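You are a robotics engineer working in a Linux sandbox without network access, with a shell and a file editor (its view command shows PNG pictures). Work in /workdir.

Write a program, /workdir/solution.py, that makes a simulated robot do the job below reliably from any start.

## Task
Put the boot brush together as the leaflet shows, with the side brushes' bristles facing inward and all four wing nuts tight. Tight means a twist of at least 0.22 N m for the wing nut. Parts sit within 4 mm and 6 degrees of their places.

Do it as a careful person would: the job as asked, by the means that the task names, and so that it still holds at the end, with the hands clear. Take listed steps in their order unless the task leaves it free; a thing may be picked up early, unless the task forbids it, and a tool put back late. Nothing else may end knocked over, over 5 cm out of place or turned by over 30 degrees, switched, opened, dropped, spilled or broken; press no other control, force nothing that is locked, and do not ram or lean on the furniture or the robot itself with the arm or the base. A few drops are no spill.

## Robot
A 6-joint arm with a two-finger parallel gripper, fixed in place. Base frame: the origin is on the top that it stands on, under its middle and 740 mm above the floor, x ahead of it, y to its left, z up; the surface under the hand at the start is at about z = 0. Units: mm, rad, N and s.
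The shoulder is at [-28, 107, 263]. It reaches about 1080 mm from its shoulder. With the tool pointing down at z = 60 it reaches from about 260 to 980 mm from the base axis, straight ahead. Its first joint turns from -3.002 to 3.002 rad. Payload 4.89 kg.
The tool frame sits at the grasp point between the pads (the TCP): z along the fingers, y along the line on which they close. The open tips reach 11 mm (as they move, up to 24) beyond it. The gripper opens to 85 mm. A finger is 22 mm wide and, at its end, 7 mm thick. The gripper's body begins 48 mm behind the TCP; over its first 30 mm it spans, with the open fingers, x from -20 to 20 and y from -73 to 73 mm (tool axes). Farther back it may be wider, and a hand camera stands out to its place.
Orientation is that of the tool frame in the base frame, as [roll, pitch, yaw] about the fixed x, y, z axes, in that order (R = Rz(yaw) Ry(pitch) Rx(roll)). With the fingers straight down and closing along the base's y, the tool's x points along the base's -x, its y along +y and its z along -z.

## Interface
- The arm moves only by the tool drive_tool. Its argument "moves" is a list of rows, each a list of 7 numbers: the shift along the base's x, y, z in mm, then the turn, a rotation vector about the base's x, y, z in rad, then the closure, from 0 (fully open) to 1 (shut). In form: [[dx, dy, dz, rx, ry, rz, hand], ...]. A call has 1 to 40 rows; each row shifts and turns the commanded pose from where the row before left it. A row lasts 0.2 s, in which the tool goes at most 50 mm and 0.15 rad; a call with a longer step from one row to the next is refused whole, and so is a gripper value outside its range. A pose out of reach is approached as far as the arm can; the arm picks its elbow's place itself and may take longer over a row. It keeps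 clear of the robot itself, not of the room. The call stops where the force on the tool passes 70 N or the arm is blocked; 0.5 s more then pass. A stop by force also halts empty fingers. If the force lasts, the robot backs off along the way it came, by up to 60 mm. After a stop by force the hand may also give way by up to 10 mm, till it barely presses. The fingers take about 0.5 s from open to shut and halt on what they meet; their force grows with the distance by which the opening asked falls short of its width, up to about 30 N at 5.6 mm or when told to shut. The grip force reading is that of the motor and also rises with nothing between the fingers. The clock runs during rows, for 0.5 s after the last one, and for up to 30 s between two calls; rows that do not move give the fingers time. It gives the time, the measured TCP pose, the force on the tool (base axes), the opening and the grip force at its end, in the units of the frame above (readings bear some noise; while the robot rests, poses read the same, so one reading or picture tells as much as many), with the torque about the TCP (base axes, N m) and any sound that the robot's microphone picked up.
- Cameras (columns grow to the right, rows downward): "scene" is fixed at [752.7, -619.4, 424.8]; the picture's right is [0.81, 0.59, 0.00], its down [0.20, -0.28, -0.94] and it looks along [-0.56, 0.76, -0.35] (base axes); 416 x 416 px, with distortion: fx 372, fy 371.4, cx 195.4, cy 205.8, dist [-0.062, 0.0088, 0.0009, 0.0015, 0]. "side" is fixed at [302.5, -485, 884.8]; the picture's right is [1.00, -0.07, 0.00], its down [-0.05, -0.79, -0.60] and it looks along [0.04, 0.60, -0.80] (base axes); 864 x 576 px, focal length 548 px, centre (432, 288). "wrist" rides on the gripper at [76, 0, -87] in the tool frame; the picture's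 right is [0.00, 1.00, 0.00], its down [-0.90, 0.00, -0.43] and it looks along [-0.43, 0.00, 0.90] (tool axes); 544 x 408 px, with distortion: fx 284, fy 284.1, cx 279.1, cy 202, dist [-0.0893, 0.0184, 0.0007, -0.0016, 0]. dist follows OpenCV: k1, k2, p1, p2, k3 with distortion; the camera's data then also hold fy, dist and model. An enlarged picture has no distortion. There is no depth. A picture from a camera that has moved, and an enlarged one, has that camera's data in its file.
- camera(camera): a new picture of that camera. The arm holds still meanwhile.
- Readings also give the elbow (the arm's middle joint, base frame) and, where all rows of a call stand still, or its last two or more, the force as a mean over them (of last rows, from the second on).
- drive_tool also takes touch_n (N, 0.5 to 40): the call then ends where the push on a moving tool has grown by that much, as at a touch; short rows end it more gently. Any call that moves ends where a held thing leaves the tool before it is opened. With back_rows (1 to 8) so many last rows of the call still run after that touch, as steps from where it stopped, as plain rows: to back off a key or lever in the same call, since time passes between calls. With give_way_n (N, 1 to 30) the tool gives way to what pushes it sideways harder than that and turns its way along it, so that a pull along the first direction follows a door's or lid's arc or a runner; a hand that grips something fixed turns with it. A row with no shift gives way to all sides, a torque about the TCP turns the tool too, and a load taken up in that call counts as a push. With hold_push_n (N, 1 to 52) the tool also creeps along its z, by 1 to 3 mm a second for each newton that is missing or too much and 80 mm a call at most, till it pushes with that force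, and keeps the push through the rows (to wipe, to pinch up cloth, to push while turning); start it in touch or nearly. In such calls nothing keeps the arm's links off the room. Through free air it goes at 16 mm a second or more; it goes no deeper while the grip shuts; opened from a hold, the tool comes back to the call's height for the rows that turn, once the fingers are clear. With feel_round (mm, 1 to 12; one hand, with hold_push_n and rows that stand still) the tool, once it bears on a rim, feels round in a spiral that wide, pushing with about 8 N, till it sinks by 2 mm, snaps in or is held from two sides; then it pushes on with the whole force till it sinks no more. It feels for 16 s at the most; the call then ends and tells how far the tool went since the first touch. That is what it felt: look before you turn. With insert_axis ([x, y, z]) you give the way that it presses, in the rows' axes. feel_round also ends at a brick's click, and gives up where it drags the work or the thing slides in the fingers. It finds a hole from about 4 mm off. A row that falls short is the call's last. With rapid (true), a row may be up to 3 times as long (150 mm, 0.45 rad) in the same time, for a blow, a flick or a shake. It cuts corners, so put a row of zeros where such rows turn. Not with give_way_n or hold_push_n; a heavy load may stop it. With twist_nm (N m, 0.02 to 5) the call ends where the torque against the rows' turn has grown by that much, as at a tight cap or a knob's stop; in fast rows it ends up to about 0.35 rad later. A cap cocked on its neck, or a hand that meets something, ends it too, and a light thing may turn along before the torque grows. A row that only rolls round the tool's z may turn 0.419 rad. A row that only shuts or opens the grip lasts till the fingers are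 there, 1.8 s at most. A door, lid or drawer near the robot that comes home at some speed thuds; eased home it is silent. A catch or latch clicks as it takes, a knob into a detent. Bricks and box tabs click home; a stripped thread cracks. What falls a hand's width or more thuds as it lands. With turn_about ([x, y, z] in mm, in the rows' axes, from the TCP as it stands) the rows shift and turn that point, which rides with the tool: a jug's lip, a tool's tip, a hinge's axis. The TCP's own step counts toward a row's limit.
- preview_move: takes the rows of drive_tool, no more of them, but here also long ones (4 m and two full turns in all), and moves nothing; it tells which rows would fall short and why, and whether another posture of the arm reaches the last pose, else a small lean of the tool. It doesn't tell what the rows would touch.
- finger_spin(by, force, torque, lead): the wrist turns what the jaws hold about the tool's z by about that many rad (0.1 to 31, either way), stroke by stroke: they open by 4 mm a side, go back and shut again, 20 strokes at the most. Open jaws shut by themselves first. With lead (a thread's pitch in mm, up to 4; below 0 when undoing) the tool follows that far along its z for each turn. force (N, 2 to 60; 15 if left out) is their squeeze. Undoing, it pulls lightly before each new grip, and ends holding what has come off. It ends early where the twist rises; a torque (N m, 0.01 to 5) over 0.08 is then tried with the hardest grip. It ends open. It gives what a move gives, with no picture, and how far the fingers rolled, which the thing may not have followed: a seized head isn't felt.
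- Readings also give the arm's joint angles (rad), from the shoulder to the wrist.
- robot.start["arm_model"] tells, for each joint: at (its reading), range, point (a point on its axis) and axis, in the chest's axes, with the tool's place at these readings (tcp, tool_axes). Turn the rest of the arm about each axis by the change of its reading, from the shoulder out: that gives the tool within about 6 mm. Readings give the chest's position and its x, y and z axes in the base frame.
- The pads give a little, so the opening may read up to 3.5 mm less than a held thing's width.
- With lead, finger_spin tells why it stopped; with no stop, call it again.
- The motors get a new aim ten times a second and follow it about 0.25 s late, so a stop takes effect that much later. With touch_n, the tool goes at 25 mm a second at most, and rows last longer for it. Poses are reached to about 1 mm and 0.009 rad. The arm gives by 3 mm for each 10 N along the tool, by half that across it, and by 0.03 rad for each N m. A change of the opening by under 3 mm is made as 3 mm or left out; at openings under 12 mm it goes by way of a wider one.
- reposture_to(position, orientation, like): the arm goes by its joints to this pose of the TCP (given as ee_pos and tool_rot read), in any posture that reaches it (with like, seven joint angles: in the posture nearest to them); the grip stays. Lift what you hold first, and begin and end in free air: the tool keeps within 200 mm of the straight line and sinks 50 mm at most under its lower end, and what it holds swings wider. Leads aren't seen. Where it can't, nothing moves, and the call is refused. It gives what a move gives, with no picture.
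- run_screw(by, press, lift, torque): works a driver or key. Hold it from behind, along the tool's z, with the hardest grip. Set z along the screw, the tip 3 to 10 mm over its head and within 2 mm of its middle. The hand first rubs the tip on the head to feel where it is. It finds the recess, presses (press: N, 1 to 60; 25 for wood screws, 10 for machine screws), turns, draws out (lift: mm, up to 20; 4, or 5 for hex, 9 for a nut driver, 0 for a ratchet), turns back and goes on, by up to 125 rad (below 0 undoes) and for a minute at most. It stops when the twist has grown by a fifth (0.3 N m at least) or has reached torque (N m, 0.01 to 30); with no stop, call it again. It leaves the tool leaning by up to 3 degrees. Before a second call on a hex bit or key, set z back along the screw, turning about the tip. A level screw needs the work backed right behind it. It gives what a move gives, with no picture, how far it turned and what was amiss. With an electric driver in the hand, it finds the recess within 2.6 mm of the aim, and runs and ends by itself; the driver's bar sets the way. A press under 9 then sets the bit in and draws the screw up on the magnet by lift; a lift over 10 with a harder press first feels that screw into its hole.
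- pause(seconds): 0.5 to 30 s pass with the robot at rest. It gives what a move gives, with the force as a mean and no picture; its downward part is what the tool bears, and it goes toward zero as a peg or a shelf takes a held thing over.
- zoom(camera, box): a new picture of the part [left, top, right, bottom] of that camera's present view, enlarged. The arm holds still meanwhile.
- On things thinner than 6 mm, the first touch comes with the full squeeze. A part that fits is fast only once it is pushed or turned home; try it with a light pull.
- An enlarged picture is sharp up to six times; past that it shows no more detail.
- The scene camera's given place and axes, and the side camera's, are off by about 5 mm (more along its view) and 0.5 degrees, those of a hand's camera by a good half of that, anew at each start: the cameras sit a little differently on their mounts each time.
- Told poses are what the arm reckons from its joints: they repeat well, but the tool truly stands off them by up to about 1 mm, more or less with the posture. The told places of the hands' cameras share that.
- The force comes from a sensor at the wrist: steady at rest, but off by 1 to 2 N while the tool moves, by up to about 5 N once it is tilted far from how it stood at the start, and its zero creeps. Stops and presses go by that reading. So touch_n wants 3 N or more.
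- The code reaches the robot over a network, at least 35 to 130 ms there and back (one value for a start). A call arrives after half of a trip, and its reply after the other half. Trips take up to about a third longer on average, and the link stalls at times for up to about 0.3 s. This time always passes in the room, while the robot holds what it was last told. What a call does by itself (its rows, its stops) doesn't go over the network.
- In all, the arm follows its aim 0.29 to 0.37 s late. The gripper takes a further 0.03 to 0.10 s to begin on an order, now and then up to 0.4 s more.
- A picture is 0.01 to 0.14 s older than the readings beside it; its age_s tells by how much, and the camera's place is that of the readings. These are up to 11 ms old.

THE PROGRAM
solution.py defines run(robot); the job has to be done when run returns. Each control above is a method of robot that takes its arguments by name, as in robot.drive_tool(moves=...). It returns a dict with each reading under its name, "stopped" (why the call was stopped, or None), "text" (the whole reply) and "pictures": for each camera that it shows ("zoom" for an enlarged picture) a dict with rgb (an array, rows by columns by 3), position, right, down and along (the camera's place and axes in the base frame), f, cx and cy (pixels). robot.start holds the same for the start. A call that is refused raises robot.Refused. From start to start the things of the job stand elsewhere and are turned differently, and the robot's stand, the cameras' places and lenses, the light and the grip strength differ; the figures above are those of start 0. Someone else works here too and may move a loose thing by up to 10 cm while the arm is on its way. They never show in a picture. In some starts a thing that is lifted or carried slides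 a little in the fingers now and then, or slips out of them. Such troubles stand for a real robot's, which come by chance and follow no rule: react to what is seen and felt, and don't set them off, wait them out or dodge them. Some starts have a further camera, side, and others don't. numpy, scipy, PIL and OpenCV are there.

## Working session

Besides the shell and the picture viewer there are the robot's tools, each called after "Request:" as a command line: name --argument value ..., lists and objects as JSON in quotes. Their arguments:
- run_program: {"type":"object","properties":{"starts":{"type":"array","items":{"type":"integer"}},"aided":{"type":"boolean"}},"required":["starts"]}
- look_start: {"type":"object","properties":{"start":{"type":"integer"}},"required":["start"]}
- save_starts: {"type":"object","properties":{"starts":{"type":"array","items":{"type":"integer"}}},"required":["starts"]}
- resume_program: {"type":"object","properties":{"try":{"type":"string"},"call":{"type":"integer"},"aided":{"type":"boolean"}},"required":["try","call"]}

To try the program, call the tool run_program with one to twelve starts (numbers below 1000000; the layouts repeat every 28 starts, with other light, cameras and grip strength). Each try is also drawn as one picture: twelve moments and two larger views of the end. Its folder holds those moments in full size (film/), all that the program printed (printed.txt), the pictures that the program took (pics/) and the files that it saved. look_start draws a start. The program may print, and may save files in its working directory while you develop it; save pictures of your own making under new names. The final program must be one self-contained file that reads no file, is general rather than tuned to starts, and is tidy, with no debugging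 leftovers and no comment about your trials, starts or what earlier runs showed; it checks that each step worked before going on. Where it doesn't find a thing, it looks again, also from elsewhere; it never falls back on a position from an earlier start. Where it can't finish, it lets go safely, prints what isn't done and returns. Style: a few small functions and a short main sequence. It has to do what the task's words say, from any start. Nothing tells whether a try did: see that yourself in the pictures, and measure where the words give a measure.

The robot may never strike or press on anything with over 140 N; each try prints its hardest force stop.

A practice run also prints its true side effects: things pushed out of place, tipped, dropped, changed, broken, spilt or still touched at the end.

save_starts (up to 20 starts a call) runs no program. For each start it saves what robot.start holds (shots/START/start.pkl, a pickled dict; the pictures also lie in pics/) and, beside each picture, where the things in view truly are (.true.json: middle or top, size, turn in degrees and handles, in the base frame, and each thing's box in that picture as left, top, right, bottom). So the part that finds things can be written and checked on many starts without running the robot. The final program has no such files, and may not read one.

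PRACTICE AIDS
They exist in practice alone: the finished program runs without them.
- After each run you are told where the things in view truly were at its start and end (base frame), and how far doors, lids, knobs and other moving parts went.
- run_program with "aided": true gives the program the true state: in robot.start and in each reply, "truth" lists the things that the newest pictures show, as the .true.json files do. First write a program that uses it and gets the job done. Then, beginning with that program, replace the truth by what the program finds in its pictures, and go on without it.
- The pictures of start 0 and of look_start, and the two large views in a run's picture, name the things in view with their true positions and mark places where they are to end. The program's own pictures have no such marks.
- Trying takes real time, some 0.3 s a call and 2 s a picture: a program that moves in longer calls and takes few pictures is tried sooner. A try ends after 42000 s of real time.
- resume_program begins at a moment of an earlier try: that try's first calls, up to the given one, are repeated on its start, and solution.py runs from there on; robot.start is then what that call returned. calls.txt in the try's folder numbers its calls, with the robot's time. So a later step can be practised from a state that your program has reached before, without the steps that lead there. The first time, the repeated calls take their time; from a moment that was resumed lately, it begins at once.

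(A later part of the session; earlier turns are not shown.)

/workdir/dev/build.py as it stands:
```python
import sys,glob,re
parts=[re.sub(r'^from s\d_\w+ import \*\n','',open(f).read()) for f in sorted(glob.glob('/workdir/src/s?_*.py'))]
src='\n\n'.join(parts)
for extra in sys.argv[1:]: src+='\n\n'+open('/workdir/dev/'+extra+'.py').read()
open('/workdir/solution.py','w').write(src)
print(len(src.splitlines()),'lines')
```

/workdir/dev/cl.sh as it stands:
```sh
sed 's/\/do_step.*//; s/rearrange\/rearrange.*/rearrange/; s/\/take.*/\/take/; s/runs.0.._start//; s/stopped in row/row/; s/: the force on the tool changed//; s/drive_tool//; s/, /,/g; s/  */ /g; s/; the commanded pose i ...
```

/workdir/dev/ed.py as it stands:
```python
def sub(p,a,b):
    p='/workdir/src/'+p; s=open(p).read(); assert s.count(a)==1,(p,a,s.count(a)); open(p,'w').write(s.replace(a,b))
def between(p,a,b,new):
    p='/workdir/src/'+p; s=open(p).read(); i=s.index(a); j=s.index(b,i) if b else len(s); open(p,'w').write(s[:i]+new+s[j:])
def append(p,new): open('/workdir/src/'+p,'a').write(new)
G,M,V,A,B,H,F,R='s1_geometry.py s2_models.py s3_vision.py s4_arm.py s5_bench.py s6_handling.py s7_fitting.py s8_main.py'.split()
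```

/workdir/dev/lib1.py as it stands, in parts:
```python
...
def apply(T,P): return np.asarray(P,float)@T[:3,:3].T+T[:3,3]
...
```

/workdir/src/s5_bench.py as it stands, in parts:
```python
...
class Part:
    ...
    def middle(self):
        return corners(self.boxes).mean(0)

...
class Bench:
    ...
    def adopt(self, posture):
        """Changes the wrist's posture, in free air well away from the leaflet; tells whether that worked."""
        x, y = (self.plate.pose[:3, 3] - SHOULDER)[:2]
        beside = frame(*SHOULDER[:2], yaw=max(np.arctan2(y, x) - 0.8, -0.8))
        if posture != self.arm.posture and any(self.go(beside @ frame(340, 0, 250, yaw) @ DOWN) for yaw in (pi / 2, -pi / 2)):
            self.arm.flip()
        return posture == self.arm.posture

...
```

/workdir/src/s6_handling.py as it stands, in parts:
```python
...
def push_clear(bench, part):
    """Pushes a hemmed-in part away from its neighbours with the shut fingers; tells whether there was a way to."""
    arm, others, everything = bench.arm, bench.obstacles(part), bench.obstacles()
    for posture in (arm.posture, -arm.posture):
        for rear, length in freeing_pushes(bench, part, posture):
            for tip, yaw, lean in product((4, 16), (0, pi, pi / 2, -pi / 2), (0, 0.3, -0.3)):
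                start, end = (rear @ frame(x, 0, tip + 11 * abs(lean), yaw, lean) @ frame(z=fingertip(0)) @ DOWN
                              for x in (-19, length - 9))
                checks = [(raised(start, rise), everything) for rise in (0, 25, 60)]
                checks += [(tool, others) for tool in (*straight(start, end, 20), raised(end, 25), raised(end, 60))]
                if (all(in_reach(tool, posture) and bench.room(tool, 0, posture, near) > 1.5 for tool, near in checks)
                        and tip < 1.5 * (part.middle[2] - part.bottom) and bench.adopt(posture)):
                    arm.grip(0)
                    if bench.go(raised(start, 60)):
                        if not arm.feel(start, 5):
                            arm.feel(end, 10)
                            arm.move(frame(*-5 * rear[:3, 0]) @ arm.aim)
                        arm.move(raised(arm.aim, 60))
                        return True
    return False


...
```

Request:
run_program --starts '[169,178,183,189]'

```text
start 169: the program ran to its end; ended at 308 s after 160 calls; force stops 0; side effects: none; picture: runs/029_start169/film.png
truly, at the start (base frame, mm): mud scraper bar middle [395.0, -34.0, 29.0], turned -26.0 degrees; sole brush middle [224.0, 125.0, 28.0], turned -45.0 degrees; sole brush middle [41.0, 288.0, 28.0], turned -45.0 degrees; sole brush middle [347.0, -114.0, 23.0], turned -53.0 degrees; spacer rail middle [216.0, 385.0, 24.0], turned -45.0 degrees; side brush middle [163.0, 459.0, 32.0], turned 144.0 degrees; top bar middle [103.0, 498.0, 15.0], turned -45.0 degrees; spacer rail middle [484.0, 117.0, 24.0], turned -45.0 degrees; side brush middle [582.0, 93.0, 32.0], turned 129.0 degrees; top bar middle [665.0, 25.0, 15.0], turned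 -47.0 degrees; wing nut middle [52.0, 374.0, 18.0], turned 143.0 degrees; wing nut middle [-63.0, 315.0, 8.0], turned -146.0 degrees; wing nut middle [92.0, 339.0, 19.0], turned 45.0 degrees; wing nut middle [131.0, 300.0, 19.0], turned 45.0 degrees; boot brush plate middle [329.0, 230.0, 67.0], turned -45.0 degrees; boot brush leaflet middle [494.0, 396.0, 133.0], turned -47.0 degrees
truly, at the end (base frame, mm): mud scraper bar middle [422.0, -48.0, 29.0], turned -26.0 degrees; sole brush middle [224.0, 125.0, 28.0], turned -45.0 degrees; sole brush middle [41.0, 288.0, 28.0], turned -45.0 degrees; sole brush middle [347.0, -114.0, 23.0], turned -53.0 degrees; spacer rail middle [217.0, 387.0, 24.0], turned -45.0 degrees; side brush middle [182.0, 482.0, 32.0], turned 142.0 degrees; top bar middle [103.0, 498.0, 15.0], turned -45.0 degrees; spacer rail middle [506.0, 139.0, 24.0], turned -45.0 degrees; side brush middle [582.0, 93.0, 32.0], turned 129.0 degrees; top bar middle [640.0, 1.0, 15.0], turned -47.0 degrees; wing nut middle [54.0, 372.0, 17.0], turned 143.0 degrees; wing nut middle [-63.0, 315.0, 8.0], turned -146.0 degrees; wing nut middle [92.0, 339.0, 19.0], turned 45.0 degrees; wing nut middle [154.0, 324.0, 19.0], turned 45.0 degrees; boot brush plate middle [329.0, 230.0, 67.0], turned -45.0 degrees; blue work board middle [301.0, 201.0, 5.0], turned -45.0 degrees
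listed 14 doubtful 0 mount [-2.2  3.6  0.3  0.1  0.3 -0.3]
spac(189,30,0.1|89|0) True True spac(189,61,0.2|90|0)
wing(-190,-90,0.5|90|0) True True wing(-190,-57,0.1|90|0)
sole(0,-148,-0.1|-179|0) True True sole(0,-148,0.1|-179|0)
side(-278,45,0.1|98|0) True True side(-281,74,0.0|96|0)
top (383,93,-0.0|87|0) True True top (381,58,0.1|87|0)
mud (233,-140,0.1|19|0) True True mud (262,-131,-0.0|-161|0)
real 607 s, cpu 133 s, sim 308 s, 39 pictures

start 178: the program ran to its end; ended at 308 s after 160 calls; force stops 0; side effects: none; picture: runs/029_start178/film.png
truly, at the start (base frame, mm): mud scraper bar middle [456.0, -25.0, 29.0], turned -45.0 degrees; sole brush middle [224.0, 125.0, 28.0], turned -45.0 degrees; sole brush middle [41.0, 288.0, 28.0], turned -45.0 degrees; sole brush middle [384.0, -152.0, 25.0], turned -94.0 degrees; spacer rail middle [216.0, 385.0, 24.0], turned -45.0 degrees; side brush middle [159.0, 442.0, 32.0], turned -45.0 degrees; top bar middle [163.0, 542.0, 15.0], turned 145.0 degrees; spacer rail middle [484.0, 117.0, 24.0], turned -45.0 degrees; side brush middle [536.0, 49.0, 32.0], turned -59.0 degrees; top bar middle [598.0, 3.0, 15.0], turned -45.0 degrees; wing nut middle [22.0, 427.0, 18.0], turned 96.0 degrees; wing nut middle [54.0, 363.0, 18.0], turned -70.0 degrees; wing nut middle [92.0, 339.0, 19.0], turned 45.0 degrees; wing nut middle [131.0, 300.0, 19.0], turned 45.0 degrees; boot brush leaflet middle [491.0, 392.0, 133.0], turned -45.0 degrees; folded green t-shirt middle [484.0, 757.0, 36.0], turned 136.0 degrees
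truly, at the end (base frame, mm): mud scraper bar middle [477.0, -45.0, 29.0], turned -45.0 degrees; sole brush middle [224.0, 125.0, 28.0], turned -45.0 degrees; sole brush middle [41.0, 288.0, 28.0], turned -45.0 degrees; sole brush middle [384.0, -152.0, 25.0], turned -94.0 degrees; spacer rail middle [218.0, 388.0, 24.0], turned -45.0 degrees; side brush middle [159.0, 442.0, 32.0], turned -45.0 degrees; top bar middle [163.0, 542.0, 15.0], turned 145.0 degrees; spacer rail middle [506.0, 138.0, 24.0], turned -45.0 degrees; side brush middle [506.0, 33.0, 32.0], turned -61.0 degrees; top bar middle [618.0, 24.0, 15.0], turned -45.0 degrees; wing nut middle [22.0, 429.0, 17.0], turned 96.0 degrees; wing nut middle [53.0, 366.0, 17.0], turned -70.0 degrees; wing nut middle [92.0, 339.0, 19.0], turned 45.0 degrees; wing nut middle [155.0, 325.0, 19.0], turned 45.0 degrees; boot brush plate middle [329.0, 230.0, 67.0], turned -45.0 degrees; pink baby bottle middle [481.0, -50.0, -149.0], turned -45.0 degrees
listed 14 doubtful 0 mount [ 0.2 -2.2  0.   0.2  0.  -0.2]
spac(190,30,-0.3|89|0) True True spac(190,61,-0.5|90|0)
wing(-190,-90,-0.7|89|0) True True wing(-190,-56,-0.6|90|0)
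sole(0,-148,-0.2|179|0) True True sole(0,-148,-0.2|179|0)
side(273,18,-0.3|-103|0) True True side(264,-14,-0.0|-105|0)
top (350,30,-0.4|89|0) True True top (350,58,-0.5|90|0)
mud (270,-90,-0.1|0|0) True True mud (300,-90,-0.2|-179|0)
real 618 s, cpu 134 s, sim 308 s, 39 pictures

start 183: the program ran to its end; ended at 333 s after 159 calls; force stops 0; side effects: none; picture: runs/029_start183/film.png
truly, at the start (base frame, mm): mud scraper bar middle [456.0, -25.0, 29.0], turned -45.0 degrees; sole brush middle [224.0, 125.0, 28.0], turned -45.0 degrees; sole brush middle [41.0, 288.0, 28.0], turned -45.0 degrees; sole brush middle [372.0, -133.0, 26.0], turned -179.0 degrees; spacer rail middle [216.0, 385.0, 24.0], turned -45.0 degrees; side brush middle [159.0, 442.0, 32.0], turned -45.0 degrees; top bar middle [143.0, 553.0, 15.0], turned 119.0 degrees; spacer rail middle [484.0, 117.0, 24.0], turned -45.0 degrees; side brush middle [607.0, 91.0, 32.0], turned 136.0 degrees; top bar middle [598.0, 3.0, 15.0], turned -45.0 degrees; wing nut middle [-5.0, 397.0, 18.0], turned 137.0 degrees; wing nut middle [53.0, 378.0, 19.0], turned 45.0 degrees; wing nut middle [92.0, 339.0, 19.0], turned 45.0 degrees; wing nut middle [129.0, 275.0, 18.0], turned -168.0 degrees; boot brush leaflet middle [491.0, 392.0, 133.0], turned -45.0 degrees
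truly, at the end (base frame, mm): mud scraper bar middle [435.0, -3.0, 29.0], turned -45.0 degrees; sole brush middle [224.0, 125.0, 28.0], turned -45.0 degrees; sole brush middle [41.0, 289.0, 28.0], turned -45.0 degrees; sole brush middle [372.0, -102.0, 27.0], turned 173.0 degrees; spacer rail middle [216.0, 385.0, 24.0], turned -45.0 degrees; side brush middle [159.0, 442.0, 32.0], turned -45.0 degrees; top bar middle [143.0, 553.0, 15.0], turned 119.0 degrees; spacer rail middle [507.0, 139.0, 24.0], turned -45.0 degrees; side brush middle [584.0, 112.0, 32.0], turned 136.0 degrees; top bar middle [597.0, 4.0, 15.0], turned -45.0 degrees; wing nut middle [-3.0, 395.0, 17.0], turned 137.0 degrees; wing nut middle [53.0, 378.0, 19.0], turned 45.0 degrees; wing nut middle [92.0, 339.0, 19.0], turned 45.0 degrees; wing nut middle [117.0, 302.0, 17.0], turned -150.0 degrees; blue work board middle [301.0, 201.0, 5.0], turned -45.0 degrees; boot brush plate middle [329.0, 230.0, 67.0], turned -45.0 degrees
listed 14 doubtful 0 mount [-2.1 -3.2 -2.2  0.2  0.   0.4]
spac(190,30,-0.7|89|0) True True spac(190,62,-0.4|90|0)
wing(-171,-107,-0.1|-123|89) True True wing(-200,-99,0.0|-105|129)
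sole(287,-227,-9.3|45|3) True True sole(266,-204,-9.1|-142|4)
side(297,98,-0.3|90|0) True True side(265,97,-0.1|91|0)
top (-360,97,-0.5|74|0) True True top (-360,97,-0.5|74|0)
mud (270,-90,-0.2|179|0) True True mud (240,-90,-0.3|179|0)
real 647 s, cpu 135 s, sim 333 s, 39 pictures

start 189: the program ran to its end; ended at 344 s after 161 calls; force stops 0; side effects: none; picture: runs/029_start189/film.png
truly, at the start (base frame, mm): mud scraper bar middle [456.0, -25.0, 29.0], turned -45.0 degrees; sole brush middle [224.0, 125.0, 28.0], turned -45.0 degrees; sole brush middle [41.0, 288.0, 28.0], turned -45.0 degrees; sole brush middle [375.0, -154.0, 25.0], turned 1.0 degrees; spacer rail middle [216.0, 385.0, 24.0], turned -45.0 degrees; side brush middle [159.0, 442.0, 32.0], turned -45.0 degrees; top bar middle [103.0, 499.0, 15.0], turned -45.0 degrees; spacer rail middle [484.0, 117.0, 24.0], turned -45.0 degrees; side brush middle [541.0, 60.0, 32.0], turned 135.0 degrees; top bar middle [590.0, -12.0, 15.0], turned -40.0 degrees; wing nut middle [14.0, 417.0, 19.0], turned 45.0 degrees; wing nut middle [53.0, 378.0, 19.0], turned 45.0 degrees; wing nut middle [92.0, 339.0, 19.0], turned 45.0 degrees; wing nut middle [117.0, 293.0, 18.0], turned 42.0 degrees; boot brush plate middle [329.0, 230.0, 67.0], turned -45.0 degrees; blue work board middle [301.0, 202.0, 5.0], turned -45.0 degrees
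truly, at the end (base frame, mm): mud scraper bar middle [434.0, -3.0, 29.0], turned -45.0 degrees; sole brush middle [224.0, 125.0, 28.0], turned -45.0 degrees; sole brush middle [41.0, 289.0, 28.0], turned -45.0 degrees; sole brush middle [409.0, -160.0, 26.0], turned -1.0 degrees; spacer rail middle [238.0, 407.0, 24.0], turned -45.0 degrees; side brush middle [159.0, 442.0, 32.0], turned -45.0 degrees; top bar middle [119.0, 511.0, 15.0], turned -46.0 degrees; spacer rail middle [484.0, 117.0, 24.0], turned -45.0 degrees; side brush middle [565.0, 82.0, 32.0], turned 134.0 degrees; top bar middle [590.0, -12.0, 15.0], turned -40.0 degrees; wing nut middle [14.0, 417.0, 19.0], turned 45.0 degrees; wing nut middle [53.0, 378.0, 19.0], turned 45.0 degrees; wing nut middle [92.0, 339.0, 19.0], turned 45.0 degrees; wing nut middle [98.0, 313.0, 17.0], turned 47.0 degrees; blue work board middle [301.0, 202.0, 5.0], turned -45.0 degrees; boot brush plate middle [329.0, 230.0, 67.0], turned -45.0 degrees
listed 14 doubtful 0 mount [-2.9 -1.5 -1.4 -0.1 -0.  -0. ]
spac(-191,30,-0.3|89|0) True True spac(-190,62,-0.3|89|0)
wing(-196,-102,-1.0|87|89) True True wing(-224,-104,-0.9|91|89)
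sole(304,-240,-8.6|45|2) True True sole(333,-219,-9.0|-136|3)
side(272,30,-0.3|89|0) True True side(273,62,0.0|88|0)
top (-351,30,-0.8|89|0) True True top (-348,50,-0.0|88|0)
mud (270,-90,-0.6|179|0) True True mud (239,-90,-1.3|179|0)
real 677 s, cpu 173 s, sim 344 s, 39 pictures
```

```bash
cd /workdir; for s in 169 183 189; do grep -E "push_clear|PUSH|calibrate" runs/029_start$s/log.txt | sh dev/cl.sh 200; echo; done
```

```text
 29.5 fit plate [1,2,3,4,5] q 0.82 d [ 0.78 1.04 -0.03 0.01 0.02 0.29] [calibrate,get_bearings]
 103.7 #53 {t: 5} -> [422.9,54.5,36.9] F [-0.1,0.3,0.5] M [-0.04,-0.01,0.02] gap 0.0 push_clear/push_clear/test/persist/experiment/_run_code/_run
 107.5 #54 {t: 10} -> [450.2,82.3,36.4] F [-0.5,-0.2,0.0] M [-0.01,-0.06,0.0] gap 0.0 push_clear/push_clear/test/persist/experiment/_run_code/_run
 109.5 PUSH spac(189,30,0.1|89|0) True
 137.8 #72 {t: 5} -> [107.6,276.1,39.4] F [-0.2,0.4,-0.4] M [-0.06,-0.01,0.05] gap 0.0 push_clear/push_clear/test/persist/experiment/_run_code/_run
 141.5 #73 {t: 10} -> [134.4,303.3,39.6] F [-0.9,-0.1,0.0] M [-0.07,-0.03,0.04] gap 0.0 push_clear/push_clear/test/persist/experiment/_run_code/_run
 143.5 PUSH wing(-190,-90,0.5|90|0) True
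 174.7 #91 {t: 5} -> [131.9,224.5,50.5] F [0.1,0.3,-0.3] M [-0.05,0.02,0.03] gap 0.0 push_clear/push_clear/test/persist/experiment/_run_code/_run
 178.4 #92 {t: 10} -> [159.2,197.2,50.3] F [-0.4,0.9,-0.6] M [-0.14,-0.02,0.05] gap 0.0 push_clear/push_clear/test/persist/experiment/_run_code/_run
 180.4 PUSH sole(0,-148,-0.1|-179|0) True
 213.4 #110 {t: 5} -> [106.5,380.5,39.3] F [0.3,0.0,0.6] M [-0.04,0.08,0.01] gap 0.0 push_clear/push_clear/test/persist/experiment/_run_code/_run
 217.1 #111 {t: 10} -> [130.0,412.7,39.4] F [-0.2,-0.3,0.0] M [-0.04,-0.01,-0.01] gap 0.0 push_clear/push_clear/test/persist/experiment/_run_code/_run
 219.1 PUSH side(-278,45,0.1|98|0) True
 255.6 #129 {t: 5} -> [726.8,81.9,38.4] F [0.2,0.4,0.3] M [-0.07,0.04,0.01] gap 0.0 push_clear/push_clear/test/persist/experiment/_run_code/_run
 259.3 #130 {t: 10} -> [697.2,55.0,38.3] F [0.5,0.6,0.0] M [-0.09,0.08,0.01] gap 0.0 push_clear/push_clear/test/persist/experiment/_run_code/_run
 261.3 PUSH top (383,93,-0.0|87|0) True
 291.0 #148 {t: 5} -> [309.4,11.3,51.0] F [-0.2,0.6,-0.4] M [-0.09,-0.02,0.05] gap 0.0 push_clear/push_clear/test/persist/experiment/_run_code/_run
 294.7 #149 {t: 10} -> [344.6,-5.8,50.4] F [-1.1,1.3,-0.2] M [-0.13,-0.03,0.05] gap 0.0 push_clear/push_clear/test/persist/experiment/_run_code/_run
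 296.7 PUSH mud (233,-140,0.1|19|0) True

 31.0 fit plate [1,2,3,4,5] q 0.72 d [-1.48 -4.44 -0. 0.02 0.02 -0.41] [calibrate,get_bearings]
 107.3 #53 {t: 5} -> [423.1,55.6,35.5] F [0.0,-0.3,0.3] M [0.05,0.0,0.02] gap 0.0 push_clear/push_clear/test/persist/experiment/_run_code/_run
 111.0 #54 {t: 10} -> [451.7,83.3,35.2] F [-1.1,-0.7,0.3] M [0.04,-0.13,0.0] gap 0.0 push_clear/push_clear/test/persist/experiment/_run_code/_run
 113.1 PUSH spac(190,30,-0.7|89|0) True
 143.8 #72 {t: 5} -> [146.1,248.0,37.2] F [-0.4,0.5,0.1] M [-0.07,-0.06,0.02] gap 0.0 push_clear/push_clear/test/persist/experiment/_run_code/_run
 147.6 #73 {t: 10} -> [137.9,288.2,37.5] F [-0.3,0.1,-0.1] M [-0.02,-0.03,-0.02] gap 0.0 push_clear/push_clear/test/persist/experiment/_run_code/_run
 149.7 PUSH wing(-171,-107,-0.1|-123|89) True
 194.0 #91 {t: 5} -> [372.3,-177.3,27.2] F [1.1,0.7,-0.1] M [-0.06,0.15,0.08] gap 0.0 push_clear/push_clear/test/persist/experiment/_run_code/_run
 197.7 #92 {t: 10} -> [372.2,-137.4,27.0] F [0.7,-0.8,-0.3] M [0.07,0.05,0.02] gap 0.0 push_clear/push_clear/test/persist/experiment/_run_code/_run
 199.8 PUSH sole(287,-227,-9.3|45|3) True
 237.6 #110 {t: 5} -> [640.9,58.0,44.8] F [-1.4,0.1,4.0] M [0.01,-0.04,-0.01] gap 0.0 push_clear/push_clear/test/persist/experiment/_run_code/_run
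 241.3 #111 {t: 10} -> [611.5,85.3,44.1] F [0.9,-0.9,0.7] M [0.04,0.02,0.0] gap 0.0 push_clear/push_clear/test/persist/experiment/_run_code/_run
 243.4 PUSH side(297,98,-0.3|90|0) True
 273.4 #129 {t: 5} -> row 19 [126.6,582.0,32.9] F [0.0,-0.1,1.6] M [0.03,-0.01,0.01] gap 0.0 push_clear/push_clear/test/persist/experiment/_run_code/_run
 274.5 PUSH top (-360,97,-0.5|74|0) True
 307.1 #146 {t: 5} -> [527.7,-97.0,38.9] F [0.2,1.2,-0.1] M [-0.17,0.04,0.06] gap 0.0 push_clear/push_clear/test/persist/experiment/_run_code/_run
 310.8 #147 {t: 10} -> [500.2,-69.1,39.2] F [2.2,-0.6,-0.1] M [-0.07,0.15,0.05] gap 0.0 push_clear/push_clear/test/persist/experiment/_run_code/_run
 312.8 PUSH mud (270,-90,-0.2|179|0) True

 28.8 fit plate [1,2,3,4,5] q 0.75 d [ 2.28 -2.48 0. 0.02 0.02 0.03] [calibrate,get_bearings]
 106.9 #53 {t: 5} -> [153.6,325.1,36.7] F [0.3,-0.3,1.1] M [0.04,0.04,0.01] gap 0.0 push_clear/push_clear/test/persist/experiment/_run_code/_run
 110.6 #54 {t: 10} -> [182.9,352.2,36.3] F [-0.3,-0.5,0.1] M [0.03,-0.05,0.01] gap 0.0 push_clear/push_clear/test/persist/experiment/_run_code/_run
 112.6 PUSH spac(-191,30,-0.3|89|0) True
 159.2 #72 {t: 5} -> [135.1,279.2,36.8] F [0.7,-0.5,-0.4] M [0.07,0.06,0.03] gap 0.0 push_clear/push_clear/test/persist/experiment/_run_code/_run
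 162.8 #73 {t: 10} -> [107.6,308.7,36.8] F [1.3,-0.8,-0.3] M [0.1,0.12,-0.01] gap 0.0 push_clear/push_clear/test/persist/experiment/_run_code/_run
 164.8 PUSH wing(-196,-102,-1.0|87|89) True
 219.0 #91 {t: 5} -> [246.9,-156.3,30.4] F [0.0,0.0,0.9] M [0.0,-0.03,0.03] gap 0.0 push_clear/push_clear/test/persist/experiment/_run_code/_run
 222.6 #92 {t: 10} -> [286.4,-155.9,30.6] F [-0.7,-0.5,1.0] M [0.0,0.02,0.01] gap 0.0 push_clear/push_clear/test/persist/experiment/_run_code/_run
 224.6 PUSH sole(304,-240,-8.6|45|2) True
 256.1 #110 {t: 5} -> [481.2,-2.4,48.1] F [0.6,-0.2,0.7] M [0.02,0.09,0.01] gap 0.0 push_clear/push_clear/test/persist/experiment/_run_code/_run
 259.7 #111 {t: 10} -> [510.0,25.2,47.9] F [0.1,-0.5,0.6] M [0.0,0.07,-0.01] gap 0.0 push_clear/push_clear/test/persist/experiment/_run_code/_run
 261.7 PUSH side(272,30,-0.3|89|0) True
 288.5 #129 {t: 5} -> [36.6,442.7,37.8] F [0.9,-0.9,-0.4] M [0.11,0.1,0.01] gap 0.0 push_clear/push_clear/test/persist/experiment/_run_code/_run
 290.8 #130 {t: 10} -> row 8 [54.3,459.4,38.3] F [1.3,-0.7,-0.6] M [0.09,0.15,-0.01] gap 0.0 push_clear/push_clear/test/persist/experiment/_run_code/_run
 292.7 PUSH top (-351,30,-0.8|89|0) True
 319.0 #148 {t: 5} -> [527.7,-96.6,37.7] F [0.6,0.2,1.8] M [-0.08,0.04,0.03] gap 0.0 push_clear/push_clear/test/persist/experiment/_run_code/_run
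 322.6 #149 {t: 10} -> [500.6,-68.2,38.2] F [1.4,-1.2,2.1] M [-0.06,0.0,0.01] gap 0.0 push_clear/push_clear/test/persist/experiment/_run_code/_run
 324.6 PUSH mud (270,-90,-0.6|179|0) True
```

```bash
cd /workdir/dev; python3 - <<'E'
from ed import *
sub(H,'''            for tip, yaw, lean in product((4, 16), (0, pi, pi / 2, -pi / 2), (0, 0.3, -0.3)):''','''            is_tall = any(x < 5 and z > 20 for x, _, z in apply(inv(rear) @ part.pose, part.shape.hull))
            for tip, yaw, lean in product((4, 16) if is_tall else (4,), (0, pi, pi / 2, -pi / 2), (0, 0.3, -0.3)):''')
sub(H,'''                        and tip < 1.5 * (part.middle[2] - part.bottom) and bench.adopt(posture)):''','''                        and bench.adopt(posture)):''')
E
cd ..; python3 dev/build.py hook e17
```

```text
1480 lines
```

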